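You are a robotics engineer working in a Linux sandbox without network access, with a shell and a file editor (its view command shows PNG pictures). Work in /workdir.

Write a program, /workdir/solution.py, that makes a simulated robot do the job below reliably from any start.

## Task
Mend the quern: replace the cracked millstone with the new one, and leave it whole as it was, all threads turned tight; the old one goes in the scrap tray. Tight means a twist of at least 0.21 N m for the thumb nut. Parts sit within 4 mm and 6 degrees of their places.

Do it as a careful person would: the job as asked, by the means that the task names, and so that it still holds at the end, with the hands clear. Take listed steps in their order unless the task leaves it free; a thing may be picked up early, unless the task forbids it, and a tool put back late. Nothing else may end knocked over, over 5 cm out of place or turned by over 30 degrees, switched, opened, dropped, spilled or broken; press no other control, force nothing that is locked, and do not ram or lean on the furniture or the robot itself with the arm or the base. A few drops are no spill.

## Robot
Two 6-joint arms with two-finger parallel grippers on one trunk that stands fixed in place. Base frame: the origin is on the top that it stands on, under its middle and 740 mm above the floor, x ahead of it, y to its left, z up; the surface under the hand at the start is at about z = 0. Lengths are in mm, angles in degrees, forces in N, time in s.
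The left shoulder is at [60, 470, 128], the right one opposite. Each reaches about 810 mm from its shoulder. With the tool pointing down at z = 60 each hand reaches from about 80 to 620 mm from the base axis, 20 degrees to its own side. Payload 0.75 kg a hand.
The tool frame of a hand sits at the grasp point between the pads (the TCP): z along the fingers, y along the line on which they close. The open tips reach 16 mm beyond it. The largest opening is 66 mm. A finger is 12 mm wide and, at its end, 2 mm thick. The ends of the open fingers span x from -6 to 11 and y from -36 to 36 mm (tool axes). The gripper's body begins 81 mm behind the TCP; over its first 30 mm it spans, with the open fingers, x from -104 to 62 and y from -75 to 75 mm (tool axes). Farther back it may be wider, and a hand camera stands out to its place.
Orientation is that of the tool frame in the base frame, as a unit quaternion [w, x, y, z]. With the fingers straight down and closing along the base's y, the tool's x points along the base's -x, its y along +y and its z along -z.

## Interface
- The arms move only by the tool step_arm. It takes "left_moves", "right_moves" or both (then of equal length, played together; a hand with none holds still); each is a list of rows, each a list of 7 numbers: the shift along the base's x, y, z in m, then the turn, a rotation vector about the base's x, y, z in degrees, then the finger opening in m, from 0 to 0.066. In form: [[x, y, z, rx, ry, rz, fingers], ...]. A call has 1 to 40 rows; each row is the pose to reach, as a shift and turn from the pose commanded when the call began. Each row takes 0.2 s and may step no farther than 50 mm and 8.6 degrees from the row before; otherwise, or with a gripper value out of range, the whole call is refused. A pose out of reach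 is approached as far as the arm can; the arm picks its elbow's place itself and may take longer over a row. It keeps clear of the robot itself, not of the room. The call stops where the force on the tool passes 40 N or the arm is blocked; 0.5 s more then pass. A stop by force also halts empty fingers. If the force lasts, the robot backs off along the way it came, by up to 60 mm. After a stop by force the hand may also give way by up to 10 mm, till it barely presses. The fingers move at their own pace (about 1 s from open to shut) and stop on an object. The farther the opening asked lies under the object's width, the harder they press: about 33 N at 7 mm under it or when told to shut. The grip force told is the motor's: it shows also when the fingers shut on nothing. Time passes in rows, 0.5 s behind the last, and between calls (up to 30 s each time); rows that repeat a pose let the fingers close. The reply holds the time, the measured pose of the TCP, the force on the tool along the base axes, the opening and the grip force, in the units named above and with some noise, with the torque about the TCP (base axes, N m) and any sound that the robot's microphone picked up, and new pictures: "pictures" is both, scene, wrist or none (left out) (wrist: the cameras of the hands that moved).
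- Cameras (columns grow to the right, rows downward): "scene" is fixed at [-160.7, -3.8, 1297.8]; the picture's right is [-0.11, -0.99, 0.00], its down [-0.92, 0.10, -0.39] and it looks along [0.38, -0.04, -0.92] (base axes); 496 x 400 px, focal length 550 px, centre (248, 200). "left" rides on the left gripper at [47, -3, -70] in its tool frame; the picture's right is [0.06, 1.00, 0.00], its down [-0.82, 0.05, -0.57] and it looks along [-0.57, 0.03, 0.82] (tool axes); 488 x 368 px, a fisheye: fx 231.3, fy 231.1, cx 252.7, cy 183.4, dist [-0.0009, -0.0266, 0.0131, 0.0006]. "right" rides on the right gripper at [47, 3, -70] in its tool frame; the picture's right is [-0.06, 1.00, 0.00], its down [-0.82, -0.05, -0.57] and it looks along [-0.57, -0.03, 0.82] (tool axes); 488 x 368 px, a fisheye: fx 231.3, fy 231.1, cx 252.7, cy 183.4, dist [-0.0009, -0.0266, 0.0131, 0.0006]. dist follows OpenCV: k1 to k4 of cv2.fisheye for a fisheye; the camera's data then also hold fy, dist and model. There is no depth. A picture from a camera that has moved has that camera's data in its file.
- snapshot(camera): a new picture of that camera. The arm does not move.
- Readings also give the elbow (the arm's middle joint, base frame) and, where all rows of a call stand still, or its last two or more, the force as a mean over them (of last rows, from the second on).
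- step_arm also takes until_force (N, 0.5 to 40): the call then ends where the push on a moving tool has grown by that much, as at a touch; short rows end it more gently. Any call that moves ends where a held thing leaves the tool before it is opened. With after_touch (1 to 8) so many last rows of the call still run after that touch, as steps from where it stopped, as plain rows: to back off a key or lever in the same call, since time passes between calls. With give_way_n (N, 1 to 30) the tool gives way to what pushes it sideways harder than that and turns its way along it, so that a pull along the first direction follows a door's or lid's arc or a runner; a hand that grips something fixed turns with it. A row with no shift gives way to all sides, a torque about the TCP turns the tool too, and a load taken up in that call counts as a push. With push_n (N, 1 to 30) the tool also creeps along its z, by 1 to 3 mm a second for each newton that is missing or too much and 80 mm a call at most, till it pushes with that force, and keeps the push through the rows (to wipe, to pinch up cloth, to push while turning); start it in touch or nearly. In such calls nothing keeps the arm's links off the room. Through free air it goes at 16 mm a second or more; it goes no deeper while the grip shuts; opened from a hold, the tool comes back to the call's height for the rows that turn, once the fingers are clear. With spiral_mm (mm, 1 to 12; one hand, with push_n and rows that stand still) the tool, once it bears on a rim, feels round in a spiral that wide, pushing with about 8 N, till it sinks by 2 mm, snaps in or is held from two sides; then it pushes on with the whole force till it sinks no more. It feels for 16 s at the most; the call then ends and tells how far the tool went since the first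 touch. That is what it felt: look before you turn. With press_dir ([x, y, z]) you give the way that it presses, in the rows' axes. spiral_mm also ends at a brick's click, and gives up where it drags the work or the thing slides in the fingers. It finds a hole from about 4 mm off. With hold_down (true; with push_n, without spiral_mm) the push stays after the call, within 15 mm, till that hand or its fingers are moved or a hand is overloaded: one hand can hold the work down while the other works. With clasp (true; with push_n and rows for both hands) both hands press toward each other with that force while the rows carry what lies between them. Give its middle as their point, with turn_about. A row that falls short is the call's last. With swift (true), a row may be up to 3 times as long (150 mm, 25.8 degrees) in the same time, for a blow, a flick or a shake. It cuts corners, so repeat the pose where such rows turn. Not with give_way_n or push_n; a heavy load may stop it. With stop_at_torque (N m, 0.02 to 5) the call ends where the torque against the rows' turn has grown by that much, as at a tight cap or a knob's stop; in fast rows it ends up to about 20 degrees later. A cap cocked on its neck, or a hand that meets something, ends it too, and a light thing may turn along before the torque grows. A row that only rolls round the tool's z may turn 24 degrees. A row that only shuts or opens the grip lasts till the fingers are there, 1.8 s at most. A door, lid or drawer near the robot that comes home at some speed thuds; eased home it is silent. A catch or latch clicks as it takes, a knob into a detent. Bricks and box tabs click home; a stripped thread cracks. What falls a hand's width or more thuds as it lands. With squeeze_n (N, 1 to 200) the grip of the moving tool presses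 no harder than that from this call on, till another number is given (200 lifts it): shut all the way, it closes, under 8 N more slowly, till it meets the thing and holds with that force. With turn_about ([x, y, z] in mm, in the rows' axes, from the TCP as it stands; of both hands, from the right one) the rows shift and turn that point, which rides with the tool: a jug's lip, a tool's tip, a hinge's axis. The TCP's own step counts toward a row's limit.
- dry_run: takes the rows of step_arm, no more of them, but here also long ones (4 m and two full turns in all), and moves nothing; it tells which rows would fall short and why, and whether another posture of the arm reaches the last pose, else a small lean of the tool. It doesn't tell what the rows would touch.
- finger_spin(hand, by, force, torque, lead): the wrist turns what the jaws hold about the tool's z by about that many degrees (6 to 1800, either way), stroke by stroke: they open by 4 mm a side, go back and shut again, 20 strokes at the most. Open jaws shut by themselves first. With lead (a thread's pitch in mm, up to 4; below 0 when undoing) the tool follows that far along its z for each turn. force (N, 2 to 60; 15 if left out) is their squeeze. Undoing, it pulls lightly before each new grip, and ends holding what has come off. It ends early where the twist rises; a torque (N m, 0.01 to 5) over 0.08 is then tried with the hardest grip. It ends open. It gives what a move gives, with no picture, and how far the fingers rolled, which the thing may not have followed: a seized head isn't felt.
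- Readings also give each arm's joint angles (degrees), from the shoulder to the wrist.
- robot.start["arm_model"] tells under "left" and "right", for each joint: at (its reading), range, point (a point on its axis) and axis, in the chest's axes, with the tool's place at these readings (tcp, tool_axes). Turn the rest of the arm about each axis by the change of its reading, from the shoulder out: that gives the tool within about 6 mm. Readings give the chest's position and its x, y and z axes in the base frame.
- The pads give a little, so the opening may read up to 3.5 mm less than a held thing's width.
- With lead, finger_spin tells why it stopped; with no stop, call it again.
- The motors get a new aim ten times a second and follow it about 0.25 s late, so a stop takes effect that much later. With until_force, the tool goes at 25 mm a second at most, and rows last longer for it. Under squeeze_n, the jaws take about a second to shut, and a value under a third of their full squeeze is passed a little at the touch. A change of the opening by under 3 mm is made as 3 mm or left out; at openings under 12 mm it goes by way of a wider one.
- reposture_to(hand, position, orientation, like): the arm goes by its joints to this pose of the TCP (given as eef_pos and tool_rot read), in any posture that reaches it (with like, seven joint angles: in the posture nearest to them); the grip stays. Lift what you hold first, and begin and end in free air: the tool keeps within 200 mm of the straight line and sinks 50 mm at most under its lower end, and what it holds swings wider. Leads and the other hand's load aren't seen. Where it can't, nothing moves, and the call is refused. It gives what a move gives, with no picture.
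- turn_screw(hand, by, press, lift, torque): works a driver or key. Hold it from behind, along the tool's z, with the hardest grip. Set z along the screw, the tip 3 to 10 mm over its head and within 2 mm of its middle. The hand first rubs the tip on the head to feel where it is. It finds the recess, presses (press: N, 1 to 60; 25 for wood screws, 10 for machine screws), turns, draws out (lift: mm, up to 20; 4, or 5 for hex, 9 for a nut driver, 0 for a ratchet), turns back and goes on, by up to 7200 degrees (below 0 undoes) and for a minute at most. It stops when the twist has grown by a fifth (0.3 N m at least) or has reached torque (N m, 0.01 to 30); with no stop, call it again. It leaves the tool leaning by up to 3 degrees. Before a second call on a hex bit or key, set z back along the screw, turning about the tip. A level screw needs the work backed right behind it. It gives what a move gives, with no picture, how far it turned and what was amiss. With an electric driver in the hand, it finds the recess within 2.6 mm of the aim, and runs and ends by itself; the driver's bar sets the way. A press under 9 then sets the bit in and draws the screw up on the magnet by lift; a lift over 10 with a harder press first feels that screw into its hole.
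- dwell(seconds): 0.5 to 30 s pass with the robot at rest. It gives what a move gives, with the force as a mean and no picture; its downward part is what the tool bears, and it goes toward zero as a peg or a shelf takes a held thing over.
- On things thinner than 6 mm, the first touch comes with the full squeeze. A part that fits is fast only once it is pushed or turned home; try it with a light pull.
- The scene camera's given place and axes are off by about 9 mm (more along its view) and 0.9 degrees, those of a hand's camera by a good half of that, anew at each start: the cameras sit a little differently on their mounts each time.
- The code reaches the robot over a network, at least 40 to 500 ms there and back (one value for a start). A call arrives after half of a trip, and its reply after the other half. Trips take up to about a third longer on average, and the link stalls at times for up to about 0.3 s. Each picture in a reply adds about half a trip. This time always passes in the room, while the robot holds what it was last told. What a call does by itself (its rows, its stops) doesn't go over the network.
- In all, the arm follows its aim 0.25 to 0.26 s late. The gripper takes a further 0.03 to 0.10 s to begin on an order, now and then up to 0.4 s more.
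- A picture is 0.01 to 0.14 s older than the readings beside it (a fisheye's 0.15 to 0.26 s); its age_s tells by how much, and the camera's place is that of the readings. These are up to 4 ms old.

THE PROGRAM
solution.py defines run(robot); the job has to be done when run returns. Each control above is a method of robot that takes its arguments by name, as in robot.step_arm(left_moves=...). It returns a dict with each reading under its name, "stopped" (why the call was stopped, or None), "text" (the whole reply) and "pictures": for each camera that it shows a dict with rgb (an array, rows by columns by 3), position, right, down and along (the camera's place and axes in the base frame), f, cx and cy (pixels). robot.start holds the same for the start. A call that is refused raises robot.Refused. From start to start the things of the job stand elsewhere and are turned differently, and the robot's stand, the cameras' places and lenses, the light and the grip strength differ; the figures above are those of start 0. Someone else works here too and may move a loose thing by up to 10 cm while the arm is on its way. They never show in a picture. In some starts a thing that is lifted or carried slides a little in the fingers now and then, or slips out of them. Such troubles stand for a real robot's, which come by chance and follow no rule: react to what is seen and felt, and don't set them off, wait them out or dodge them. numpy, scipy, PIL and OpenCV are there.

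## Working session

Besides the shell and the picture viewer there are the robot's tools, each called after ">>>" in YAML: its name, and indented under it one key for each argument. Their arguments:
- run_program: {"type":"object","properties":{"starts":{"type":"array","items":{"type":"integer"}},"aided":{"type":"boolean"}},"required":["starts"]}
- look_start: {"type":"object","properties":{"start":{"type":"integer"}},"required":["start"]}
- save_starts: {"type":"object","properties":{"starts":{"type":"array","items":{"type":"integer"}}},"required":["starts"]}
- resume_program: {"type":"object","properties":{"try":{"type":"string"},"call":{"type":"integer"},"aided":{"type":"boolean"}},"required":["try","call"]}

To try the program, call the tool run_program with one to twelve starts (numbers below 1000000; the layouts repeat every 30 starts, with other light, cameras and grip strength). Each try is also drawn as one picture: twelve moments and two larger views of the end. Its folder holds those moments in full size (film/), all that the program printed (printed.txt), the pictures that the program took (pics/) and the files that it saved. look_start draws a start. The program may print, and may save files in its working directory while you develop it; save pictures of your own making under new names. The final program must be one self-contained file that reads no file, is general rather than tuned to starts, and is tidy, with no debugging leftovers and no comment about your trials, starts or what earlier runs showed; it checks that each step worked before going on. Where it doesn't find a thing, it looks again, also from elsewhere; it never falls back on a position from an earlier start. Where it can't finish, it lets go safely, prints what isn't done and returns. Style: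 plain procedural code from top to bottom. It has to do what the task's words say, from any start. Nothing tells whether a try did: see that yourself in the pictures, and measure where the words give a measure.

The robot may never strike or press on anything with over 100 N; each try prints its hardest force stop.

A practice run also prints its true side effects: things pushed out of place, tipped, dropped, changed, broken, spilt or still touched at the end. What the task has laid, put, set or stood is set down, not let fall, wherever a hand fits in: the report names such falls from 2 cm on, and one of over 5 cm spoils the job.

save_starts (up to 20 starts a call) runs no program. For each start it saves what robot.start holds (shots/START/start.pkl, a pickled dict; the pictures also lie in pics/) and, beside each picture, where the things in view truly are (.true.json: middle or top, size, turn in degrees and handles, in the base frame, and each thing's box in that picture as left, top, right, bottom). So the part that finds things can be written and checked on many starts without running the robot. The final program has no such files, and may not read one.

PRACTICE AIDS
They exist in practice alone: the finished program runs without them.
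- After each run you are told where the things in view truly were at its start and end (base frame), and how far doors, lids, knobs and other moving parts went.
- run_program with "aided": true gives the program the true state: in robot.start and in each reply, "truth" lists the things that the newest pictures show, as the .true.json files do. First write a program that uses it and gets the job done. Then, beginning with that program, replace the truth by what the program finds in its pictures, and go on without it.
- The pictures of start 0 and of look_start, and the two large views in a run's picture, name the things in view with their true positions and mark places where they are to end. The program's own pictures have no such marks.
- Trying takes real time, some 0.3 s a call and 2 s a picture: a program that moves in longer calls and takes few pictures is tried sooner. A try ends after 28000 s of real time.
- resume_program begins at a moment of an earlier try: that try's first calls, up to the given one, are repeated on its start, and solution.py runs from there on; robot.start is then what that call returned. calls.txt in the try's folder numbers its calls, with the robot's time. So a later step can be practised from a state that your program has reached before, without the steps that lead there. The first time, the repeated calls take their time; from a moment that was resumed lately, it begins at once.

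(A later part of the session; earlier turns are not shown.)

```bash
cd /workdir; cat src/f_parts.py; cat lg.sh; cat redo.py; cat hx.py
```

```text
# ---------------------------------------------------------------- the parts

def make_grasp(anchor, pad, width, hang, turns=range(0, 360, 15), lean=45, righting=False):
    """A way to hold a part: at its point anchor, by the tool's point pad, across its width.

    The hand may stand at these turns and lean that much, and the part then hangs so far below the TCP.
    A righting grasp is for a part that lies askew."""
    return SimpleNamespace(sites=[pose(anchor) @ spin(turn) for turn in turns], anchor=anchor, pad=np.array(pad, float),
                           width=width, hang=hang, lean=lean, righting=righting, cants=(0,))


def make_flank_grasp(anchor, width, hang, sides):
    """A righting grasp across the thickness of a part, from one of these sides. The pads may cant against its faces."""
    grasp = make_grasp(anchor, (3, 0, 8), width, hang, lean=15, righting=True)
    grasp.sites = [spin(side) @ pose(anchor, (-90, 0, 0)) @ spin(turn) for side in sides for turn in (0, 180)]
    grasp.cants = (-30, -15, 0, 15, 30)
    return grasp


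def make_part(name, solids, marks, tints, period, **handling):
    """marks: points that show its colour; tints: means and spreads of log red/green and log blue/green.

    It is carried in its grasp, and got out of an awkward place in the makeshift one.
    After a fall it may lie turned by one of its tumbles, and is then taken in one of its rescues.
    Going onto the spindle, it may catch and should rest so high over its seat."""
    return SimpleNamespace(name=name, solids=solids, marks=np.array(marks, float), tints=np.array(tints),
                           period=period, at=None, home=None, mounted=False, **handling)


def stacked(*layers):
    """The solids of parts that sit on one axis, each at its height."""
    return [(*solid[:-2], solid[-2] + z, solid[-1] + z) for solids, z in layers for solid in solids]


def make_parts():
    red, face = [(1.25, -0.6, 0.4, 0.7), (0.55, -0.08, 0.22, 0.15)], circle(0, 0, 34, 23, 12)[0]
    bar = np.array([(-70, 0, 14), (-63, 9, 14), (-63, -9, 14), (-55, 0, 14), (-30, 0, 7), (30, 0, 7), (48, 0, 7)])
    hub, rim = ((0, 0, 37), (3, 0, 6), 26, 48), ((0, 0, 8), (0.3, 0, 12.3), 30, 21)
    boss = (0, 0, 18.5), (2.5, 0, 0), 30, 26, (0, 180)
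    stone = dict(grasp=make_grasp(*hub), makeshift=make_grasp(*hub), squeeze=200, heavy=True, spare=28, wobble=4,
                 seat=STONE_SEAT, catch=SPINDLE_TOP - STONE_SEAT, rest=0, tumbles=[(25, 0, 0), (60, 0, 0), (137, 0, 0)],
                 rescues=[make_grasp(*hub, righting=True), make_flank_grasp((0, 30, 11.5), 23, 85, range(0, 360, 15))])
    S.base = make_part("quern base", BASE, circle(0, 0, 72, 26, 12)[0], [(0.6, -0.9, 0.3, 0.5)], 90)
    S.old = make_part("cracked millstone", STONE, face, [(0.2, -0.65, 0.2, 0.3)], 120, **stone)
    S.new = make_part("new millstone", STONE, face, [(-0.02, 0.0, 0.12, 0.15)], 120, **stone)
    S.crank = make_part("crank", CRANK, bar, red, 360, grasp=make_grasp(*boss),
                        makeshift=make_grasp((75.3, 0, 36), (2.5, 0, 7), 19.4, 75, (70, 90, 110, 250, 270, 290)),
                        squeeze=200, heavy=False, spare=10, wobble=2, seat=CRANK_SEAT, catch=8, rest=0,
                        tumbles=[(-108, 0, 0), (108, 0, 0), (0, -20, 0), (0, 20, 0)],
                        rescues=[make_grasp(*boss, righting=True), make_flank_grasp((0, 11, 4.5), 9, 50, (0, 180))])
    S.nut = make_part("thumb nut", NUT, circle(0, 0, 9.5, 12.5, 8)[0], [(0.28, -1.4, 0.2, 0.7)], 15,
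                      grasp=make_grasp(*rim, lean=8), makeshift=make_grasp(*rim), squeeze=20, heavy=False, spare=0,
                      wobble=0.6, seat=NUT_SEAT, catch=SPINDLE_TOP - NUT_SEAT, rest=8.3,
                      tumbles=[(25, 0, 0), (50, 0, 0), (80, 0, 0)], rescues=[make_grasp(*rim, righting=True)])
    S.tray = make_part("scrap tray", TRAY, circle(0, 0, 54, 4, 12)[0], [(0.02, -0.1, 0.12, 0.15)], 90, wobble=0.3, tumbles=[])
    whole = stacked((BASE, 0), (STONE, STONE_SEAT), (CRANK, CRANK_SEAT), (NUT, NUT_SEAT))
    S.whole = make_part("quern", whole, bar + [0, 0, CRANK_SEAT], red, 360)
    S.parts = [S.base, S.old, S.new, S.crank, S.nut, S.tray]


def screens(part):
    """The other parts, which may hide some of this one."""
    return [(p.solids, p.at) for p in S.parts if p is not part and p is not S.tray and p.at is not None]


def track_quern(view, anywhere=True):
    """Follows the quern, which slides easily, with all that sits on it. Tells whether it was seen."""
    T, sure = refine([view], BASE, S.base.at, [4, 4, 2, 0.2, 0.2, 3], screens(S.base))
    log("quern seen %.2f" % sure, show(T))
    if sure < 0.55 and anywhere:
        guesses = around(view, S.base, S.base.at[:3, 3], 100)
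        T, sure = max((T, sure), search(view, S.base, guesses, [8, 8, 2, 0.2, 0.2, 8]), key=lambda fit: fit[1])
    if sure < 0.4:
        return False
    T = pose(T[:3, 3], (0, 0, yaw_of(S.base.at) + wrap(yaw_of(T) - yaw_of(S.base.at), 90)))
    for part in S.parts:
        if part.mounted:
            part.at = T @ inv(S.base.at) @ part.at
    S.base.at = T
    return True


def observe(view, part, spread, radius=0.0, guesses=()):
    """Updates a part's pose from a view; if need be, it tries the guesses and searches that far round."""
    best = refine([view], part.solids, part.at, spread, screens(part))
    if best[1] < 0.65:
        fits = [best] + [refine([view], part.solids, T, spread, screens(part)) for T in guesses]
        fits = [(T, share * min(1, 0.5 + 2.5 * painted(view, part, T))) for T, share in fits]
        if not part.mounted:
            guesses = [part.at, *guesses] + (around(view, part, part.at[:3, 3], radius) if radius else [])
            fits.append(search(view, part, guesses, spread, screens(part), outside_quern))
        best = max(fits, key=lambda fit: fit[1])
    log(part.name, "seen %.2f" % best[1], show(best[0]), "change", gap(best[0], part.at))
    if best[1] > 0.45:
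        part.at = best[0]
    return best[1] > 0.45


def askew(part):
    """Whether a part leans too much to be taken as usual."""
    return tilt_of(part.at) > (12 if part is S.nut else 20)


def skeleton(part):
    """Points along all the edges of a part."""
    return np.vstack([P for solid in part.solids for P, _ in edges(solid, np.array([0, 300, 0]))])


def resting(part, turn):
    """The turn, raised so that the lowest point of the turned part is at height zero."""
    return up(-put(turn, skeleton(part))[:, 2].min()) @ turn


def attitudes_of(part, turn):
    """The attitudes in which a part rests when it has tumbled by that turn."""
    return [spin(side) @ resting(part, pose(turn=turn)) for side in range(0, 360, 15)]


def tilt_stone(view, stone):
    """Finds how a loose stone leans, as it does across the board's edge. Tells whether it was seen."""
    level = pose(put(stone.at, (0, 0, 23)), (0, 0, yaw_of(stone.at)))
    guesses = [stone.at] + [level @ spin(side) @ pose(turn=(tilt, 0, 0)) @ spin(-side) @ up(-23)
                            for tilt in (7, 14) for side in range(0, 360, 45)]
    fits = [refine([view], STONE[:2], T, [15, 15, 4, 5, 5, 0.1], screens(stone)) for T in guesses]
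    T, sure = max(fits, key=lambda fit: fit[1] + 0.06 * (fit is fits[0]))
    log("stone tilt %.2f" % sure, show(T))
    if sure > 0.6:
        stone.at = T
    return sure > 0.6


def turn_stone(view, stone, T):
    """A stone's pose T, turned as its three feed holes and its square show."""
    def score(T):
        P, found, normals, weight = pairs = match(view, STONE[2:], T, 3, screens(stone) + [(STONE[:2], T)])
        return np.sum(weight * np.exp(-(misfit(view.lens, inv(view.at) @ T, pairs) / 1.5) ** 2) - 0.3)

    best = max((T @ spin(angle) for angle in range(0, 360, 4)), key=score)
    fits = [refine([view], STONE, best @ spin(angle), [1, 1, 1, 1, 1, 5], screens(stone), reaches=(4, 3, 2, 2))[0]
            for angle in (0, 120, 240)]
    log("stone turn", [(round(yaw_of(T)), round(score(T), 1)) for T in fits])
    return max(fits, key=score)


def complete(view, part, fit):
    """Completes the fit of a tumbled stone, whose disc looks alike at any turn and, but for the dark hub, from below."""
    T, sure = fit
    if part.solids is not STONE or sure < 0.35:
        return fit
    other = T @ pose((0, 0, 23), (180, 0, 0))
    hub, face = (sample(view, view.rgb, put(other, P)) for P in (circle(0, 0, 8, 42, 12)[0], part.marks))
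    if tilt_of(T) > 90 and hub.size and face.size and np.median(hub) < 0.5 * np.median(face):
        T = other
    T = refine([view], STONE[:2], T, [6] * 6, screens(part))[0]
    T, share = refine([view], STONE, turn_stone(view, part, T), [6] * 6, screens(part))
    return T, share * min(1, 2.5 * painted(view, part, T))


def overview():
    """A view from the scene camera, with the hands out of the way."""
    for arm in S.arms.values():
        withdraw(arm)
    return photo()


def board_room(view):
    """A 4 mm grid of points at the board's height, and how far round each the scene camera sees the bare blue board."""
    x, y = np.meshgrid(np.arange(0.0, 600, 4), np.arange(-460.0, 460, 4), indexing="ij")
    P = np.stack([x, y, 0 * x + BOARD_Z], -1)
    pixels = project(view.lens, put(inv(view.at), P))
    colour = cv2.remap(cv2.GaussianBlur(view.rgb, (0, 0), 1), np.float32(pixels), None, cv2.INTER_LINEAR)
    blue = np.log((colour[..., 2] + 4) / (colour[..., 0] + 4))
    ring = abs(np.linalg.norm(P - S.base.at[:3, 3], axis=2) - 125) < 10
    bare = blue > np.percentile(blue[ring], 70) - 0.2
    bare &= colour[..., 2] > 0.6 * np.median(colour[ring & bare, 2])
    bare = cv2.morphologyEx(np.uint8(bare), cv2.MORPH_CLOSE, np.ones((2, 2)))
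    _, labels, stats, middles = cv2.connectedComponentsWithStats(bare)
    bare = bare * ((stats[:, cv2.CC_STAT_AREA] > 300) & (middles[:, 1] > 20))[labels]
    return P, 4 * cv2.distanceTransform(np.pad(bare, 1), cv2.DIST_L2, 5)[1:-1, 1:-1]


def outside_quern(T):
    distance, height = apart(T, S.base.at), T[2, 3] - S.base.at[2, 3]
    return distance > 90 or height > (20 if distance > 45 else 48)


def likeliest(upright, tumbled):
    """The best of the fits; a tumbled one has more freedom to fit, so it has to be clearly better."""
    log("likeliest", [("%.2f" % sure, show(T)) for T, sure in upright + tumbled])
    best = max(upright, key=lambda fit: fit[1])
    return max([best] + [fit for fit in tumbled if fit[1] > best[1] + 0.13], key=lambda fit: fit[1])


def spot(view, part, fallen):
    """The likeliest pose of a loose part within the arms' reach in a view from high up, and how sure it is."""
    def in_reach(T, slack=0):
        return 70 - slack < T[0, 3] < 520 + slack and abs(T[1, 3]) < 480 + slack

    def seek(attitudes, spread):
        guesses = [T for T in around(view, part, np.array([*centre, BOARD_Z]), radius, attitudes) if in_reach(T, 50)]
        return search(view, part, guesses, spread, allowed=lambda T: in_reach(T) and outside_quern(T))

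    centre, radius = ((290, 0), 450) if view.arm is None else (put(view.arm.at, (-110, 0, 0))[:2], 200)
    tumbled = [complete(view, part, seek(attitudes_of(part, turn), [6] * 6)) for turn in part.tumbles if fallen]
    return likeliest([seek(None, [30, 30, 0.1, 0.1, 0.1, 10])], tumbled)


def spot_near(view, part):
    """The likeliest pose of a part that may lie in any way near its last place, or on the quern beside that."""
    def seek(attitudes, spread):
        guesses = [T for place in places for T in around(view, part, *place, attitudes)]
        return search(view, part, guesses, spread, screens(part), outside_quern)

    places, upright = [(np.array([*part.at[:2, 3], BOARD_Z]), 110)], []
    if apart(part.at, S.base.at) < 120:
        track_quern(view)
        places += [(put(S.base.at, (0, 0, z)), 70) for z in LEDGES]
        if part is S.nut:
            upright.append(search(view, part, [S.base.at @ up(part.seat + z) for z in (0, 4, 8)], [2] * 6, screens(part)))
    tumbled = [complete(view, part, seek(attitudes_of(part, turn), [12] * 6)) for turn in part.tumbles]
    return likeliest(upright + [seek(None, [15, 15, 5, 4, 4, 15])], tumbled)


def open_places(view):
    """The middles of the widest bare patches of the board."""
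    (P, room), places = board_room(view), []
    while len(places) < 5 and room.max() > 30:
        places.append(pose(P.reshape(-1, 3)[room.argmax()]))
        room[np.linalg.norm(P - places[-1][:3, 3], axis=2) < 45] = 0
    return places


def free_places(view, arm):
    """A free place on the board for the crank and one for the nut, within the arm's reach."""
    P, room = board_room(view)
    distance = np.linalg.norm(P - S.base.at[:3, 3], axis=2)
    ahead, inward = np.moveaxis((P - arm.points[0])[..., :2] * [1, -np.sign(arm.points[0][1])], 2, 0)
    reach, swing = np.hypot(ahead, inward), np.degrees(np.arctan2(inward, ahead))
    cost = (0.02 * distance + 0.5 * (175 - distance).clip(0) + (reach - 500).clip(0) + (200 - reach).clip(0)
            + (P[..., 0] - 440).clip(0) + (100 - P[..., 0]).clip(0) + 6 * (swing - INWARD + 10).clip(0))
    options = []
    for yaw in np.arange(0, 180, 15):
        along = spin(yaw)[:2, 0] / 4
        fit = np.min([np.roll(room, np.round(k * along).astype(int), (0, 1)) - margin
                      for k, margin in ((-65, 20), (-30, 15), (0, 28), (30, 15), (65, 20))], 0).clip(None, 25) - cost
        for index in np.argsort(-fit, None)[:200:20]:
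            crank = pose(P.reshape(-1, 3)[index], (0, 0, yaw))
            local = put(inv(crank), P)
            beside = np.hypot((abs(local[..., 0]) - 65).clip(0), local[..., 1]) - 20
            nut = (np.minimum(room, beside) - 20).clip(None, 25) - cost
            cramped = 5 * max(0, 12 - clearance(put(crank, [(0, -34, 5), (0, 34, 5)]), S.crank))
            options.append((min(fit.flat[index], nut.max()) + 0.1 * (fit.flat[index] + nut.max()) - cramped, crank,
                            pose(P.reshape(-1, 3)[nut.argmax()])))
    return max(options, key=lambda option: option[0])[1:]


#!/bin/sh
# lg.sh run from to
awk -v a=${2:-0} -v b=${3:-99999} '/^[0-9]/{n=$1} n>=a&&n<=b' /workdir/runs/$1/log.txt | grep -v '^[0-9]* dwell\|^[0-9]* snapshot' | sed 's/step_arm //; s/ t=[0-9.]* //; s/ T=\[[^,]*,[^,]*,\([^]]*\)\]/ Tz=\1/; s/squeeze_n=200//; s/  */ /g' | cut -c1-${4:-260}
import sys; sys.path.insert(0, '/workdir')
from hx import *
def run(robot):
    Q=open('/workdir/queue.txt').read().strip().split('\n'); open('/workdir/queue.txt','w').write('\n'.join(Q[1:])+'\n')
    name,ck,k,last=Q[0].split(); k=int(k); print('REDO',Q[0]); del STEPS[int(last)+1:]
    def before():
        if ck=='drop':
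            part=[S.nut,S.crank,S.old,S.new,S.crank,S.nut][k]
            arm=min(S.arms.values(),key=lambda a:apart(a.at,part.at)); S.fallen=(arm.name,part.name)
        refetch()
    devrun(robot,f'{name}/ck_{ck}.pkl',k,before)
"""dev harness: logging proxy, checkpoints, truth comparison"""
import sys, pickle, time, copy, os
sys.path.insert(0, '/workdir')
import numpy as np
import core
from core import *
np.set_printoptions(precision=1, suppress=True, linewidth=200)
class Proxy:
    def __init__(s, robot):
        s.r = robot; s.start = robot.start; s.Refused = robot.Refused; s.n = 0; s.log = []; s.T = {}; s.f = open('log.txt', 'w'); s.last = robot.start; s.t0 = time.time(); s.cpu = time.process_time()
        s.note(robot.start)
    def note(s, r):
        for t in r.get('truth') or []: s.T[t['name']] = t
    def __getattr__(s, name):
        def f(**kw):
            r = getattr(s.r, name)(**kw); s.n += 1; s.note(r)
            if 'time' in r: s.last = r
            s.log.append((s.n, name, kw, dict(r)))
            h = 'left' if 'left_moves' in kw or kw.get('hand') == 'left' else 'right' if 'right_moves' in kw or kw.get('hand') == 'right' else None
            line = f"{s.n} {name} t={r.get('time')} " + ' '.join(f'{k}={v}' for k, v in kw.items() if not k.endswith('_moves') and k not in ('pictures', 'position', 'orientation'))
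            if h:
                a = copy.copy(S.arms[h]); read_arm(a, r)
                line += f" {h[0]} rows={len(kw.get(h+'_moves', []))} at={a.at[:3,3]} tilt={gap(a.at, spin(yaw_of(a.at)+180)@DOWN)[3:5]} j7={a.q[5]:.1f} F={r[h+'_wrist_force']} T={r[h+'_torque']} w={r[h+'_grip_width']}/{r[h+'_grip_force']}"
            if r.get('stopped'): line += ' STOPPED ' + r['stopped']
            for l in r['text'].split('\n'):
                k = l.split(':')[0]
                if not (k.startswith(('time', 'stops so far', 'chest', 'left_', 'right_', 'taken', 'stopped')) or 'joints allow' in k): line += ' # ' + l
            print(line, file=s.f, flush=True)
            return r
        return f
def log(*a):
    print('   ', *a, file=S.robot.f, flush=True)
def say(*a):
    print(*a); log(*a)
def tr(*names):
    for n in names:
        t = S.robot.T.get(n)
        if t: log('truth', n, t['centre'], 'yaw', t['yaw'], 'tilt', t['tilt'])
def save(name):
    d = {k: v for k, v in S.__dict__.items() if k != 'robot'}
    pickle.dump((S.robot.n, d), open(f'ck_{name}.pkl', 'wb')); say('CHECKPOINT', name, S.robot.n)
def load(robot, path):
    n, d = pickle.load(open('/workdir/runs/' + path, 'rb')); S.__dict__.update(d); S.robot = Proxy(robot); S.robot.n = n
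def finish():
    pickle.dump((S.robot.start, S.robot.log), open('log.pkl', 'wb'))
    say('calls', S.robot.n, 'real', round(time.time() - S.robot.t0), 'cpu', round(time.process_time() - S.robot.cpu))
def show(T): return f"{T[:3,3]} yaw {yaw_of(T):.1f} tilt {tilt_of(T):.1f}"
def draw(view, items, scale=3):
    im = cv2.resize(view.rgb[:, :, ::-1].copy(), None, fx=scale, fy=scale, interpolation=cv2.INTER_CUBIC).clip(0,255)
    im = (255*(im/255.)**0.7).astype(np.uint8)
    m=cv2.resize(view.clear,None,fx=scale,fy=scale,interpolation=cv2.INTER_NEAREST)
    cv2.drawContours(im,cv2.findContours(m,cv2.RETR_LIST,cv2.CHAIN_APPROX_NONE)[0],-1,(255,0,255),1)
    for px, col in items:
        for x, y in px:
            if abs(x) < 2000 and abs(y) < 2000: cv2.circle(im, (int(round((x+.5)*scale-.5)), int(round((y+.5)*scale-.5))), 1, col, -1)
    return im
core.log = log; core.show = show; core.say = say; core.tr = tr; core.save = save
VIEWS = []
_photo = core.photo
def photo(arm=None):
    v = _photo(arm); v.n = S.robot.n; v.state = {p.name: (None if p.at is None else p.at.copy(), p.mounted) for p in S.parts}; v.tool = None if arm is None else arm.at.copy()
    VIEWS.append(v); return v
core.photo = photo
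_finish = finish
def finish():
    pickle.dump([copy.copy(v) for v in VIEWS], open('views.pkl', 'wb')); _finish()

def reload_parts():
    old = {p.name: p for p in S.parts}; make_parts()
    for p in S.parts: p.at, p.mounted = old[p.name].at, old[p.name].mounted
    for a in S.arms.values():
        if a.load is not None: a.load = [p for p in S.parts if p.name == a.load.name][0]
_observe = core.observe
def observe(view, part, *a, **k):
    r = _observe(view, part, *a, **k); view.after = {p.name: (None if p.at is None else p.at.copy(), p.mounted) for p in S.parts}; return r
core.observe = observe

ALL = ('quern base', 'millstone', 'cracked millstone', 'quern crank', 'thumb nut', 'scrap tray')
def devrun(robot, ck=None, first=0, before=None):
    try:
        if ck:
            load(robot, ck); reload_parts()
            if before: before()
        else:
            prepare(Proxy(robot)); log([(a.offsets, a.mount[:3, 3]) for a in S.arms.values()], show(S.base.at)); tr(*ALL); save('0')
        for k, (name, action) in enumerate(STEPS):
            if k >= first:
                action(); tr(*ALL); save(str(k + 1))
        say('mended')
        let_go()
    finally:
        finish()

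def resync():
    """after resuming in the middle of a step: take the arms as they stand"""
    call('dwell', seconds=0.5)
    for a in S.arms.values():
        a.command, a.slack, a.load = a.q - [0, 0.4, 0.2, 0, 0, 0], SLACK / 2, None
        a.fingers = min(66, a.width)
        align_command(a)
def choose(robot, table):
    t = robot.dwell(seconds=0.5)['time']
    def when(run, n): return float([l.split()[1] for l in open(f'/workdir/runs/{run}/calls.txt') if l.split()[0] == str(n)][0])
    run, n, k, before = min(table, key=lambda e: abs(when(e[0], e[1]) + 1 - t))
    print('resuming', run, n, k)
    devrun(robot, f'{run}/ck_{k}.pkl', k, before)

_fetch = core.fetch_fallen
def fetch_fallen(arm, part):
    S.fallen = (arm.name, part.name); save('fall%d' % S.robot.n); tr(*ALL); _fetch(arm, part); log('fetched', part.name, show(part.at), part.mounted); tr(*ALL)
core.fetch_fallen = fetch_fallen
def refetch():
    arm, part = S.arms[S.fallen[0]], [p for p in S.parts if p.name == S.fallen[1]][0]
    _fetch(arm, part); log('fetched', part.name, show(part.at), part.mounted); tr(*ALL)
```

```bash
cd /workdir; sh lg.sh 092_start124 195 417 170 | head -150; ls runs/092_start124 runs/092_start124/film
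```

```text
 thumb nut seen 0.74 [422.9 212.6 10. ] yaw 89.9 tilt 0.3 change [-0.7 0.4 0.7 -0. -0. -0. ]
 CHECKPOINT 1 195
196 l rows=6 at=[420.4 214.2 194.5] tilt=[0.5 0.2] j7=-4.2 F=[0.5, 0.1, -1.9] Tz= 0.02 w=52.2/0.0
197 l rows=15 at=[357.6 44.4 192.5] tilt=[0.1 0.2] j7=-30.6 F=[-4.5, 5.8, -3.3] Tz= 0.01 w=52.2/0.1
198 l rows=3 at=[360.4 45.4 178.1] tilt=[-0.1 0.2] j7=-31.5 F=[5.9, -7.0, 2.5] Tz= 0.0 w=52.2/0.1
 quern seen 0.88 [359.9 48.6 10.9] yaw -84.7 tilt 0.0
 crank seen 0.75 [359.9 48.2 113.5] yaw -84.7 tilt 0.0 change [-0. -0.4 -0.6 -0. -0. -0. ]
201 l rows=3 at=[359.4 45.8 156.8] tilt=[-0.1 -0.2] j7=-31.0 F=[5.4, -8.1, 1.8] Tz= 0.0 w=52.2/0.1
 quern seen 0.89 [359.6 48.3 10.8] yaw -84.7 tilt 0.1
 crank seen 0.71 [359.6 47.8 113. ] yaw -84.8 tilt 0.0 change [-0. -0.5 -0.3 0. 0. -0.1]
204 l rows=4 at=[359.4 46.3 137.6] tilt=[ 0.2 -0.1] j7=-30.7 F=[-0.5, -0.5, 1.3] Tz= -0.02 w=52.2/0.1
205 l rows=3 at=[359.4 45. 129.1] tilt=[-0. 0.1] j7=-30.7 F=[1.7, -2.1, 2.0] Tz= 0.02 w=52.2/0.1
206 l rows=2 at=[359.7 45.7 129.1] tilt=[0.1 0.2] j7=-31.2 F=[-2.1, 3.6, -1.3] Tz= 0.0 w=52.2/0.2
207 l rows=2 at=[358.6 45.6 129.4] tilt=[0.4 0.2] j7=-31.1 F=[-0.8, 2.5, -0.8] Tz= -0.03 w=52.2/0.1
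208 l rows=2 at=[358.8 45.3 130.5] tilt=[0.2 0.2] j7=-30.9 F=[0.1, -0.5, -2.0] Tz= 0.0 w=52.2/0.1
209 l rows=2 at=[359.3 45. 131.6] tilt=[0.1 0. ] j7=-30.9 F=[-0.2, 0.1, -1.5] Tz= 0.02 w=52.2/0.1
 quern seen 0.79 [360.1 47.8 11.2] yaw -84.9 tilt 0.1
 crank seen 0.71 [360.1 47.5 113.6] yaw -84.7 tilt 0.0 change [ 0.1 -0.3 0.2 -0. -0. 0.3]
212 l rows=2 at=[360.3 44.9 134. ] tilt=[-0.3 -0.2] j7=-30.9 F=[-0.6, 1.0, -0.2] Tz= 0.01 w=29.4/33.2
213 l rows=3 at=[360.6 44.6 141.1] tilt=[-0.4 -0.3] j7=-30.9 F=[-0.6, -0.5, -4.3] Tz= -0.01 w=29.4/32.5
214 l rows=5 at=[361.1 45.4 163.5] tilt=[-0.4 -0.3] j7=-31.0 F=[-3.3, 3.5, -4.4] Tz= -0.01 w=29.4/33.1
215 l rows=3 at=[360.5 44.6 171.9] tilt=[-0.2 -0.3] j7=-30.8 F=[-4.2, 5.9, -5.3] Tz= 0.02 w=29.4/33.0
 crank seen 0.66 [360.2 47.4 151.6] yaw -84.9 tilt 0.2 change [-0.2 0.3 0. -0.2 -0. -0. ]
218 l rows=2 at=[360.7 44.3 180.6] tilt=[-0.4 -0.3] j7=-31.0 F=[-4.4, 6.0, -4.8] Tz= -0.02 w=29.4/33.2
219 l rows=16 at=[340.2 103.1 185.6] tilt=[-0.6 -0.4] j7=-9.6 F=[-2.9, 3.1, -2.0] Tz= -0.01 w=0.0/25.9 STOPPED stopped in row 6 (left hand): the held thing left the tool;
 CHECKPOINT fall219 219
220 l rows=2 at=[340.1 103.3 185.7] tilt=[-0.5 -0.4] j7=-9.6 F=[1.7, -2.1, 1.1] Tz= 0.03 w=52.2/0.1
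221 l rows=3 at=[340.9 102.2 218.7] tilt=[-0.7 -0.6] j7=-9.6 F=[-2.5, 3.7, -1.7] Tz= -0.04 w=52.2/0.0
222 l rows=5 at=[348.3 75.8 219.8] tilt=[-0.3 -0.3] j7=-0.9 F=[-4.1, 4.7, -3.5] Tz= -0.01 w=52.2/0.2
 quern seen 0.85 [359.2 48.6 10.8] yaw -84.7 tilt 0.0
 likeliest [('0.56', '[433.8 201.8 20.2] yaw 13.9 tilt 4.3'), ('0.52', '[438. 207.1 44.7] yaw -164.5 tilt 104.7'), ('0.56', '[423.6 215.3 34.6] yaw 14.0 tilt 106.7'), ('0
225 l rows=19 at=[289. 439.1 259.1] tilt=[-0.1 -1.7] j7=-0.7 F=[2.6, 0.5, 1.6] Tz= -0.02 w=52.2/0.1
 likeliest [('0.60', '[433.9 201.9 11. ] yaw 12.7 tilt 0.0'), ('0.36', '[437.3 191.6 34. ] yaw 15.0 tilt 110.7'), ('0.42', '[443. 189. 33.4] yaw -159.5 tilt 101.6'), ('0.
228 l rows=6 at=[248.7 332.1 247.7] tilt=[0.3 0.7] j7=-1.0 F=[-0.5, 2.0, -1.6] Tz= 0.04 w=52.2/0.1
 likeliest [('0.36', '[442.9 191.1 11. ] yaw 7.0 tilt 0.0'), ('0.47', '[426.4 196.7 35.3] yaw -2.9 tilt 115.2'), ('0.46', '[456. 205. 30.9] yaw 175.4 tilt 111.2'), ('0.46
231 l rows=6 at=[170.1 252.4 250. ] tilt=[0.1 0.2] j7=-1.1 F=[-0.4, 2.2, -2.7] Tz= 0.06 w=52.2/0.0
 likeliest [('0.14', '[159.7 64.7 11. ] yaw 88.6 tilt 0.0'), ('0.26', '[173.7 70.4 30.7] yaw 90.5 tilt 95.8'), ('0.23', '[173.6 74.5 34.5] yaw -89.5 tilt 96.7'), ('0.12',
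234 l rows=9 at=[329.4 166.7 247.4] tilt=[-0.2 -0.3] j7=-0.7 F=[-2.9, 3.4, -1.9] Tz= -0.02 w=52.2/0.0
 likeliest [('0.61', '[433.3 200.1 11. ] yaw 11.7 tilt 0.0'), ('0.55', '[426.5 181.8 33.1] yaw 12.1 tilt 99.8'), ('0.43', '[433.9 192.2 34.5] yaw -167.4 tilt 99.2'), ('0.
237 l rows=12 at=[286.7 439.8 257.8] tilt=[-0.2 -1.4] j7=-0.6 F=[2.5, -0.4, 2.1] Tz= -0.03 w=52.2/0.1
238 l rows=13 at=[430.5 204.4 165.4] tilt=[0.1 0.4] j7=-1.3 F=[-4.2, 2.6, -1.3] Tz= -0.02 w=52.2/0.1
239 l rows=2 at=[431.3 201.8 160.9] tilt=[0.4 0.4] j7=-0.9 F=[-2.3, 2.7, -0.5] Tz= 0.0 w=52.2/0.1
 likeliest [('0.52', '[435. 199.9 16. ] yaw 11.4 tilt 3.7'), ('0.53', '[437.6 182.1 26.1] yaw 12.0 tilt 102.7'), ('0.47', '[441.8 194. 37.4] yaw -167.1 tilt 102.1'), ('0.
 fetched crank [434.2 201.5 33.4] yaw 13.9 tilt 16.1 False
242 l rows=11 at=[432.8 200.9 139.2] tilt=[ 0.3 -16.4] j7=57.1 F=[4.7, -3.7, -0.4] Tz= 0.03 w=52.2/0.0
 crank seen 0.59 [430.5 200.6 33.7] yaw 12.6 tilt 0.3 change [-3.7 -0.9 0.3 0.3 15.8 -0.8]
245 l rows=6 at=[430.9 201.2 73.6] tilt=[ 0.3 -0.6] j7=47.9 F=[-2.5, 3.1, -0.3] Tz= -0.01 w=52.2/0.2
 crank seen 0.54 [431.9 200.3 32.2] yaw 12.6 tilt 2.0 change [ 1.4 -0.3 -1.5 -0.9 -1.5 0. ]
248 l rows=4 at=[436. 201. 57.4] tilt=[-1.1 -1.8] j7=47.5 F=[0.4, -0.5, 2.2] Tz= -0.03 w=52.2/0.0
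249 l rows=3 at=[433.8 202.4 52.1] tilt=[-1. -1.7] j7=47.6 F=[0.7, -0.3, 1.2] Tz= -0.03 w=52.2/0.0
250 l rows=2 at=[433.1 201.5 50.1] tilt=[-0.8 -1.5] j7=47.8 F=[-0.9, 0.2, 1.2] Tz= -0.01 w=52.2/0.1
 crank seen 0.48 [433.7 200.9 29.6] yaw 12.6 tilt 3.6 change [ 1.8 0.6 -2.6 0.6 -1.8 -0. ]
253 l rows=2 at=[434.1 200. 48. ] tilt=[-0.2 -3.2] j7=49.3 F=[4.7, -4.0, -1.2] Tz= 0.0 w=52.2/0.0
254 l rows=2 at=[434.5 200.5 47.9] tilt=[-0.2 -3.3] j7=48.8 F=[2.8, -2.3, -1.9] Tz= 0.0 w=52.2/0.2
255 l rows=2 at=[434.7 200.9 48.1] tilt=[-0.2 -3.3] j7=49.0 F=[2.4, -2.5, -1.4] Tz= 0.02 w=52.2/0.1
 crank seen 0.51 [434.8 200.9 28.2] yaw 12.8 tilt 7.4 change [ 1.1 0. -1.4 1. -3.8 0.3]
258 l rows=2 at=[434.1 200.6 47. ] tilt=[ 0.5 -6.8] j7=52.1 F=[4.6, -4.0, -0.6] Tz= 0.04 w=52.2/0.0
259 l rows=2 at=[434.5 201.2 47.3] tilt=[ 0.8 -7.2] j7=52.7 F=[2.5, -1.2, -1.7] Tz= 0.02 w=52.2/0.0
 crank seen 0.60 [435.3 201. 27.2] yaw 13.0 tilt 8.8 change [ 0.5 0.1 -1. 0.1 -1.3 0.1]
262 l rows=2 at=[434.5 201.2 47.8] tilt=[ 0.8 -7.2] j7=52.6 F=[1.7, -0.7, 0.2] Tz= 0.03 w=29.4/33.1
263 l rows=3 at=[432.5 202.5 51.9] tilt=[ 1.2 -7. ] j7=52.3 F=[0.6, -0.1, -4.5] Tz= -0.04 w=29.4/32.4
264 l rows=5 at=[434.1 201.7 71.9] tilt=[ 1.2 -7.2] j7=52.2 F=[0.6, -0.7, -5.3] Tz= 0.0 w=29.4/33.1
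 crank seen 0.68 [435. 201.5 51.8] yaw 12.8 tilt 9.4 change [ 0.1 -0.4 -0.3 -1.8 -0.7 -0.4]
267 l rows=5 at=[435.1 200.3 178.9] tilt=[ 0.7 -7.2] j7=50.2 F=[0.4, -1.3, -4.1] Tz= -0.06 w=29.4/32.9
268 l rows=7 at=[295.7 217.1 185. ] tilt=[1.4 0.4] j7=31.6 F=[2.9, -3.5, -1.7] Tz= 0.02 w=29.4/33.1
269 l rows=8 at=[292.3 218.9 94.9] tilt=[2.5 1.4] j7=32.0 F=[-0.2, -0.6, 0.4] Tz= -0.01 w=29.4/33.0
 crank seen 0.65 [289.5 220.1 74.5] yaw -15.1 tilt 0.1 change [-0.2 0.1 0.7 0. -0.2 -0.1]
272 l rows=5 at=[294.2 219.9 75.7] tilt=[2.1 1.1] j7=31.6 F=[0.5, -0.4, 0.3] Tz= -0.04 w=29.4/33.6
273 l rows=5 at=[294.5 219.5 55.1] tilt=[2.8 1.4] j7=32.1 F=[-0.3, 1.0, 2.7] Tz= 0.0 w=29.4/32.9
274 l rows=5 at=[296.3 218. 51.9] tilt=[1.8 0.8] j7=31.6 F=[-5.2, 5.5, 29.1] Tz= 0.02 w=29.4/32.9
275 l rows=2 at=[296.4 218. 52. ] tilt=[1.8 0.8] j7=31.6 F=[-1.5, 1.9, 8.1] Tz= 0.03 w=29.4/33.1
 crank seen 0.60 [295.2 218.4 33.8] yaw -15.0 tilt 14.5 change [ 1.3 -0.5 1.9 -3.7 -13.3 0.2]
278 l rows=5 at=[300. 217.8 49. ] tilt=[ 5. 13.7] j7=24.7 F=[-4.9, 5.4, 24.8] Tz= 0.01 w=29.4/33.2
279 l rows=2 at=[300.1 217.8 49.1] tilt=[ 5. 13.7] j7=24.7 F=[-1.0, 1.6, 11.4] Tz= 0.04 w=29.4/33.1
 crank seen 0.69 [295.8 218.7 33.7] yaw -14.8 tilt 16.0 change [ 0.9 -0.3 2.1 -4. -14.2 -0.1]
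282 l rows=3 at=[298.6 218.9 55.3] tilt=[ 5.2 14. ] j7=24.7 F=[1.2, -0.6, -4.5] Tz= 0.05 w=29.4/32.6
283 l rows=5 at=[299.7 218.1 75.1] tilt=[ 5. 13.7] j7=25.5 F=[0.6, -1.3, -4.9] Tz= -0.02 w=29.4/33.3
284 l rows=3 at=[300.2 217.5 85.2] tilt=[ 4.9 13.6] j7=25.3 F=[0.2, -0.6, -4.9] Tz= 0.0 w=29.4/32.9
 crank seen 0.67 [296.1 218.4 69.8] yaw -14.9 tilt 16.0 change [ 0. 0. -0.5 -0.2 0.3 -0.1]
287 l rows=6 at=[301.3 216.1 206.6] tilt=[ 4.6 13.1] j7=27.4 F=[-0.1, -0.7, -3.5] Tz= 0.01 w=29.4/33.2
288 l rows=9 at=[289.8 439.6 256.7] tilt=[-0.7 -1. ] j7=-1.2 F=[2.5, -0.4, 1.1] Tz= 0.0 w=29.4/32.7
291 l rows=18 at=[283.6 326.2 216.3] tilt=[ -2.2 -14.6] j7=-68.3 F=[-0.3, 0.5, -0.6] Tz= -0.01 w=29.4/33.1
292 l rows=21 at=[273.7 211.7 175. ] tilt=[-16.2 -24.1] j7=-148.3 F=[-0.7, -1.1, -1.3] Tz= 0.01 w=29.4/32.1
293 l rows=7 at=[273. 212.6 82. ] tilt=[-16.9 -23.8] j7=-138.4 F=[0.1, -0.9, 0.6] Tz= 0.06 w=29.4/32.8
 crank seen 0.64 [281.4 207.2 62. ] yaw 149.2 tilt 0.6 change [ 1.5 -1. -5.5 -0. -0.7 -0.2]
296 l rows=5 at=[276.7 213.2 61.9] tilt=[-17.1 -24.1] j7=-133.7 F=[0.0, -1.5, 1.7] Tz= 0.01 w=29.4/32.7
297 l rows=5 at=[277.3 210. 53.2] tilt=[-18.8 -25.3] j7=-126.8 F=[-3.5, 6.5, 19.6] Tz= 0.14 w=29.4/32.7
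298 l rows=2 at=[277.4 210. 53.3] tilt=[-18.9 -25.1] j7=-127.7 F=[1.7, -0.2, 6.4] Tz= 0.08 w=29.4/33.1
 crank seen 0.59 [283.2 205.6 34.9] yaw 148.4 tilt 15.6 change [-3.1 1.9 0.9 8.7 14.7 -1.2]
301 l rows=18 at=[274.8 208.3 50. ] tilt=[-26.8 -39.4] j7=-35.7 F=[4.7, 1.6, 18.3] Tz= 0.32 w=29.9/32.9
302 l rows=2 at=[268.6 206.7 49.8] tilt=[-27.6 -37. ] j7=-37.7 F=[2.7, 2.7, 11.0] Tz= 0.1 w=29.7/32.5
 crank seen 0.56 [276.1 200.7 36.7] yaw 147.5 tilt 10.0 change [-1.6 1.4 2.8 4.6 7.2 -0.2]
305 l rows=3 at=[262.1 207.5 55.6] tilt=[-27.9 -35.6] j7=-45.8 F=[0.4, -0.5, -3.6] Tz= -0.1 w=29.7/33.2
306 l rows=5 at=[268.7 210.6 72.6] tilt=[-26.7 -36.6] j7=-64.9 F=[0.6, -0.3, -3.8] Tz= -0.12 w=29.7/33.3
307 l rows=4 at=[268.8 208.1 84.8] tilt=[-27.1 -37.4] j7=-72.0 F=[0.0, -0.5, -3.5] Tz= -0.09 w=29.7/33.0
 crank seen 0.60 [277.3 201.1 68. ] yaw 147.5 tilt 15.2 change [ 0.7 -0.9 -4.1 2.4 5. -0.5]
310 l rows=12 at=[278.1 214.7 204.1] tilt=[-24.6 -39.6] j7=-126.1 F=[-0.4, 0.3, -5.0] Tz= -0.09 w=29.7/33.1
311 l rows=18 at=[289.4 318.7 228. ] tilt=[ 2.1 -29.7] j7=-55.7 F=[-0.5, 0.9, -4.4] Tz= -0.06 w=29.7/33.6
312 l rows=20 at=[290. 440.9 247.8] tilt=[1.3 0.3] j7=1.5 F=[-2.0, 0.0, -3.7] Tz= 0.0 w=29.7/32.6
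315 l rows=18 at=[310.7 352.2 216.6] tilt=[ 17.6 -34.8] j7=-28.1 F=[2.0, -2.1, -0.6] Tz= 0.06 w=29.7/33.4
316 l rows=23 at=[271.3 216.4 173.9] tilt=[-31. -50.1] j7=-85.1 F=[0.1, -0.8, -0.3] Tz= 0.06 w=29.7/32.6
317 l rows=13 at=[265.5 213.1 83.6] tilt=[-32.5 -50.2] j7=-28.3 F=[-1.1, -0.7, -0.6] Tz= 0.1 w=29.7/33.1
 crank seen 0.62 [281.4 202.2 66.5] yaw 147.6 tilt 1.7 change [ 4. -2.9 -2.7 -0.8 -0.9 -0.4]
320 l rows=5 at=[265.4 218.7 63.8] tilt=[-30.5 -51.1] j7=-24.0 F=[0.6, -0.9, 2.1] Tz= -0.03 w=29.7/32.5
321 l rows=5 at=[267.3 216. 50.9] tilt=[-31.4 -52.4] j7=-16.2 F=[-1.6, 4.8, 16.1] Tz= 0.01 w=29.7/32.3
322 l rows=2 at=[267.3 215.9 51. ] tilt=[-31.5 -52.3] j7=-16.1 F=[2.6, -2.5, 3.6] Tz= 0.05 w=29.7/33.1
 crank seen 0.54 [280. 207.6 34.2] yaw 148.3 tilt 15.0 change [-4.1 2.2 -0.3 7.9 14.6 -0.9]
325 l rows=8 at=[263.3 212.8 54. ] tilt=[-34.3 -55.4] j7=-12.9 F=[-0.7, -1.2, 6.0] Tz= 0.21 w=29.7/33.0 STOPPED stopped in row 4 (left hand): the force on the tool passed
326 l rows=2 at=[260.4 210.9 57.1] tilt=[-35.9 -55.6] j7=-13.0 F=[-0.8, -1.2, 5.6] Tz= 0.21 w=29.7/32.8 STOPPED stopped in row 2 (left hand): the force on the tool passed
 crank seen 0.57 [273.8 202.1 41.2] yaw 146.6 tilt 12.2 change [-0.5 0.2 -0.4 0.8 2.2 -0.1]
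329 l rows=3 at=[260.3 211.5 71. ] tilt=[-35.8 -56.2] j7=-16.4 F=[-1.1, -0.3, -6.9] Tz= -0.01 w=29.7/33.3
330 l rows=5 at=[262.3 212.7 95.5] tilt=[-35.7 -56.8] j7=-25.5 F=[1.1, 0.0, -5.8] Tz= 0.03 w=29.7/33.3
 crank seen 0.62 [277.1 202.7 78.5] yaw 147.3 tilt 11.1 change [ 1.2 -0.8 -2. -0.3 -0.2 0.2]
333 l rows=11 at=[261.3 215. 207.8] tilt=[-36.2 -57.6] j7=-74.9 F=[-0.3, -0.7, -4.3] Tz= 0.07 w=29.7/32.7
334 l rows=18 at=[265.2 228.1 212.4] tilt=[-19.4 -63.8] j7=-66.7 F=[1.1, 2.7, -2.8] Tz= -0.16 w=29.7/32.8 # left hand out of reach, approached as far as the arm can: row 
335 l rows=18 at=[265.3 228. 212.6] tilt=[-19.5 -63.9] j7=-66.6 F=[0.4, 1.3, -2.7] Tz= -0.1 w=29.7/32.7 # left hand out of reach, approached as far as the arm can: row 1 
336 l rows=18 at=[265.3 227.9 212.8] tilt=[-19.5 -63.9] j7=-66.6 F=[0.6, 2.5, -2.9] Tz= -0.11 w=29.7/32.7 # left hand out of reach, approached as far as the arm can: row 
337 l rows=18 at=[265.3 227.9 213. ] tilt=[-19.5 -63.9] j7=-66.7 F=[-0.4, 1.6, -3.9] Tz= -0.12 w=29.7/33.3 # left hand out of reach, approached as far as the arm can: row
338 l rows=18 at=[265.3 227.8 213.2] tilt=[-19.3 -64. ] j7=-66.6 F=[0.6, 2.0, -3.1] Tz= -0.1 w=29.7/33.3 # left hand out of reach, approached as far as the arm can: row 1
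339 l rows=18 at=[265.4 227.7 213.3] tilt=[-19.3 -64. ] j7=-66.7 F=[0.1, 2.1, -2.4] Tz= -0.1 w=29.7/32.9 # left hand out of reach, approached as far as the arm can: row 1
340 l rows=18 at=[265.4 227.6 213.5] tilt=[-19.3 -64.1] j7=-66.5 F=[0.4, 2.3, -2.9] Tz= -0.1 w=29.7/32.8 # left hand out of reach, approached as far as the arm can: row 1
341 l rows=18 at=[265.6 227.6 213.5] tilt=[-19.3 -64.1] j7=-66.5 F=[0.2, 2.1, -3.2] Tz= -0.1 w=29.7/33.0 # left hand out of reach, approached as far as the arm can: row 1
342 l rows=18 at=[265.6 227.5 213.6] tilt=[-19.2 -64.1] j7=-66.4 F=[0.1, 1.8, -3.2] Tz= -0.11 w=29.7/33.0 # left hand out of reach, approached as far as the arm can: row 
343 l rows=18 at=[265.6 227.5 213.7] tilt=[-19.3 -64.1] j7=-66.6 F=[-0.7, 2.4, -2.9] Tz= -0.11 w=29.7/32.6 # left hand out of reach, approached as far as the arm can: row
344 l rows=18 at=[265.6 227.4 213.9] tilt=[-19.2 -64.1] j7=-66.5 F=[0.6, 1.1, -2.6] Tz= -0.08 w=29.7/32.9 # left hand out of reach, approached as far as the arm can: row 
345 l rows=18 at=[265.6 227.4 213.9] tilt=[-19.2 -64.1] j7=-66.5 F=[-0.7, 1.4, -3.8] Tz= -0.06 w=29.7/33.3 # left hand out of reach, approached as far as the arm can: row
348 l rows=18 at=[215.3 263.9 98. ] tilt=[ -3. -17.1] j7=-28.7 F=[-0.5, -1.5, 14.0] Tz= -0.11 w=32.2/33.2
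 CHECKPOINT fall348 348
349 l rows=2 at=[216.3 263.6 98.6] tilt=[ -2.9 -17.4] j7=-28.7 F=[-0.3, 0.4, 0.3] Tz= 0.0 w=51.5/0.2 # left hand out of reach, approached as far as the arm can: row 1 (ro
350 l rows=3 at=[211.6 270.5 121.1] tilt=[ -4. -18.] j7=-30.4 F=[1.1, -0.2, -2.6] Tz= 0.03 w=51.5/0.1
351 l rows=10 at=[219.3 251.7 164.3] tilt=[ 0.3 -0.5] j7=-0.4 F=[-1.5, 1.6, -1.0] Tz= -0.01 w=51.5/0.0
 likeliest [('0.43', '[223.8 237.1 15.2] yaw -152.7 tilt 3.0'), ('0.50', '[220.9 227.4 32.9] yaw 27.7 tilt 108.7'), ('0.56', '[229.9 223. 34.3] yaw -153.3 tilt 108.6'), (
354 l rows=3 at=[218.1 252.9 210.5] tilt=[-0.6 -1. ] j7=-0.4 F=[0.0, -0.3, -2.5] Tz= 0.0 w=51.5/0.1
355 l rows=14 at=[289.8 440. 253.8] tilt=[-0.2 -0.3] j7=-1.7 F=[-2.6, 0.2, -2.8] Tz= -0.02 w=51.5/0.0
 likeliest [('0.75', '[219.5 239.8 11. ] yaw -154.0 tilt 0.0'), ('0.54', '[213.2 228.5 33.9] yaw 26.4 tilt 96.7'), ('0.47', '[206. 243.6 34.1] yaw 27.5 tilt 95.9'), ('0.7
358 l rows=17 at=[218.8 239.8 160.4] tilt=[0.1 0.2] j7=-0.3 F=[-1.2, 2.4, -0.2] Tz= 0.03 w=51.5/0.1
 likeliest [('0.48', '[223.5 237.8 14.2] yaw -153.2 tilt 2.5'), ('0.50', '[220.4 227.5 32.2] yaw 27.5 tilt 106.2'), ('0.48', '[193.7 215.7 39.5] yaw -149.7 tilt 106.1'), 
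 fetched crank [219.5 239.8 11. ] yaw -154.0 tilt 0.0 False
361 l rows=18 at=[223. 239. 117.] tilt=[ 7.6 -8.9] j7=93.4 F=[0.4, -0.6, 2.1] Tz= 0.02 w=51.5/0.0
 crank seen 0.50 [224.9 240.6 11.1] yaw -154.5 tilt 0.8 change [ 5.4 0.7 0.1 -0.5 0.6 -0.5]
364 l rows=6 at=[228. 242.2 49.4] tilt=[ 6. -9.8] j7=95.2 F=[0.3, -0.6, 1.3] Tz= 0.02 w=51.5/0.0
 crank seen 0.37 [230.3 241.6 10.2] yaw -154.2 tilt 1.7 change [ 5.4 1. -1. -0.1 1. 0.4]
367 l rows=4 at=[226.6 244.3 108.8] tilt=[ 6. -9.9] j7=91.5 F=[0.5, 0.8, -3.6] Tz= -0.02 w=51.5/0.1
 crank seen 0.40 [225.3 239.9 11.3] yaw -153.8 tilt 1.3 change [ 0.4 -0.7 0.2 -0.1 0.5 0.7]
370 l rows=17 at=[224.1 240.9 163. ] tilt=[-2.5 -2.2] j7=-1.3 F=[0.7, 0.1, -3.5] Tz= 0.02 w=51.5/0.0
 likeliest [('0.44', '[223.5 237.5 15.5] yaw -153.1 tilt 2.4'), ('0.55', '[220.6 227.7 32.4] yaw 27.6 tilt 107.0'), ('0.60', '[230.6 222.8 31.8] yaw -153.2 tilt 106.5'), 
373 l rows=3 at=[222.6 243. 212.6] tilt=[-4. -3.] j7=-2.0 F=[0.3, -1.0, -1.6] Tz= 0.03 w=51.5/0.1
374 l rows=14 at=[288.8 441.1 254.3] tilt=[-0.1 -0.7] j7=-1.9 F=[-1.9, 1.0, -2.8] Tz= 0.0 w=51.5/0.2
 likeliest [('0.76', '[219.5 239.8 11. ] yaw -154.0 tilt 0.0'), ('0.54', '[213.2 228.5 34.1] yaw 26.3 tilt 96.7'), ('0.46', '[206.1 243.6 33.9] yaw 27.5 tilt 95.9'), ('0.
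377 l rows=17 at=[220.2 241.1 160.8] tilt=[0.3 0.4] j7=-0.8 F=[-1.3, 2.7, 0.0] Tz= 0.01 w=51.5/0.0
runs/092_start124:
calls.txt
ck_0.pkl
ck_1.pkl
ck_fall219.pkl
ck_fall348.pkl
film
film.png
log.pkl
log.txt
pics
printed.txt
solution.py
views.pkl

runs/092_start124/film:
00_0s.png
01_37s.png
02_88s.png
03_132s.png
04_167s.png
05_234s.png
06_364s.png
07_519s.png
08_628s.png
09_712s.png
10_829s.png
11_918s.png
```

```bash
cd /workdir; export OMP_NUM_THREADS=1; python3 vw.py 092_start124 | tail -50; tail -30 runs/092_start124/printed.txt; grep -n truth runs/092_start124/log.txt | tail -20
```

```text
[(6, 's'), (10, 'l'), (13, 'l'), (16, 'l'), (19, 'l'), (22, 'l'), (25, 'l'), (28, 'l'), (32, 'l'), (35, 'l'), (38, 'l'), (43, 'r'), (46, 'r'), (49, 'r'), (52, 'r'), (55, 'r'), (58, 'r'), (61, 'r'), (64, 'r'), (67, 'r'), (70, 'r'), (74, 's'), (76, 's'), (78, 's'), (84, 'l'), (89, 'l'), (103, 'l'), (114, 'l'), (121, 'l'), (125, 'l'), (135, 'l'), (145, 'l'), (149, 'l'), (158, 'l'), (168, 'l'), (176, 'l'), (182, 'l'), (191, 'l'), (195, 'l'), (200, 'l'), (203, 'l'), (211, 'l'), (217, 'l'), (224, 'l'), (227, 's'), (230, 'l'), (233, 'l'), (236, 'l'), (241, 'l'), (244, 'l'), (247, 'l'), (252, 'l'), (257, 'l'), (261, 'l'), (266, 'l'), (271, 'l'), (277, 'l'), (281, 'l'), (286, 'l'), (290, 's'), (295, 'l'), (300, 'l'), (304, 'l'), (309, 'l'), (314, 's'), (319, 'l'), (324, 'l'), (328, 'l'), (332, 'l'), (347, 's'), (353, 'l'), (357, 's'), (360, 'l'), (363, 'l'), (366, 'l'), (369, 'l'), (372, 'l'), (376, 's'), (379, 'l'), (382, 'l'), (385, 'l'), (388, 'l'), (391, 'l'), (395, 's'), (398, 'l'), (401, 'l'), (404, 'l'), (407, 'l'), (410, 'l'), (414, 's'), (417, 'l')]
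CHECKPOINT 0 76
CHECKPOINT 1 195
The crank slipped out of the fingers; looking for it.
CHECKPOINT fall219 219
The crank slipped out of the fingers; looking for it.
CHECKPOINT fall348 348
calls 417 real 1645 cpu 336
Traceback (most recent call last):
  File "solution.py", line 3, in run
    def run(robot): devrun(robot)
                    ~~~~~~^^^^^^^
  File "/workdir/hx.py", line 88, in devrun
    action(); tr(*ALL); save(str(k + 1))
    ~~~~~~^^
  File "/workdir/core.py", line 1727, in take_off_crank
    park(nearest_arm(S.base), S.crank, S.crank_place)
    ~~~~^^^^^^^^^^^^^^^^^^^^^^^^^^^^^^^^^^^^^^^^^^^^^
  File "/workdir/core.py", line 1694, in park
    shift(arm, part, goal, deliver)
    ~~~~~^^^^^^^^^^^^^^^^^^^^^^^^^^
  File "/workdir/core.py", line 1659, in shift
    if not pick(arm, part, place):
           ~~~~^^^^^^^^^^^^^^^^^^
  File "/workdir/core.py", line 1295, in pick
    raise Stuck(f"the {part.name} could not be gripped")
core.Stuck: the crank could not be gripped
```

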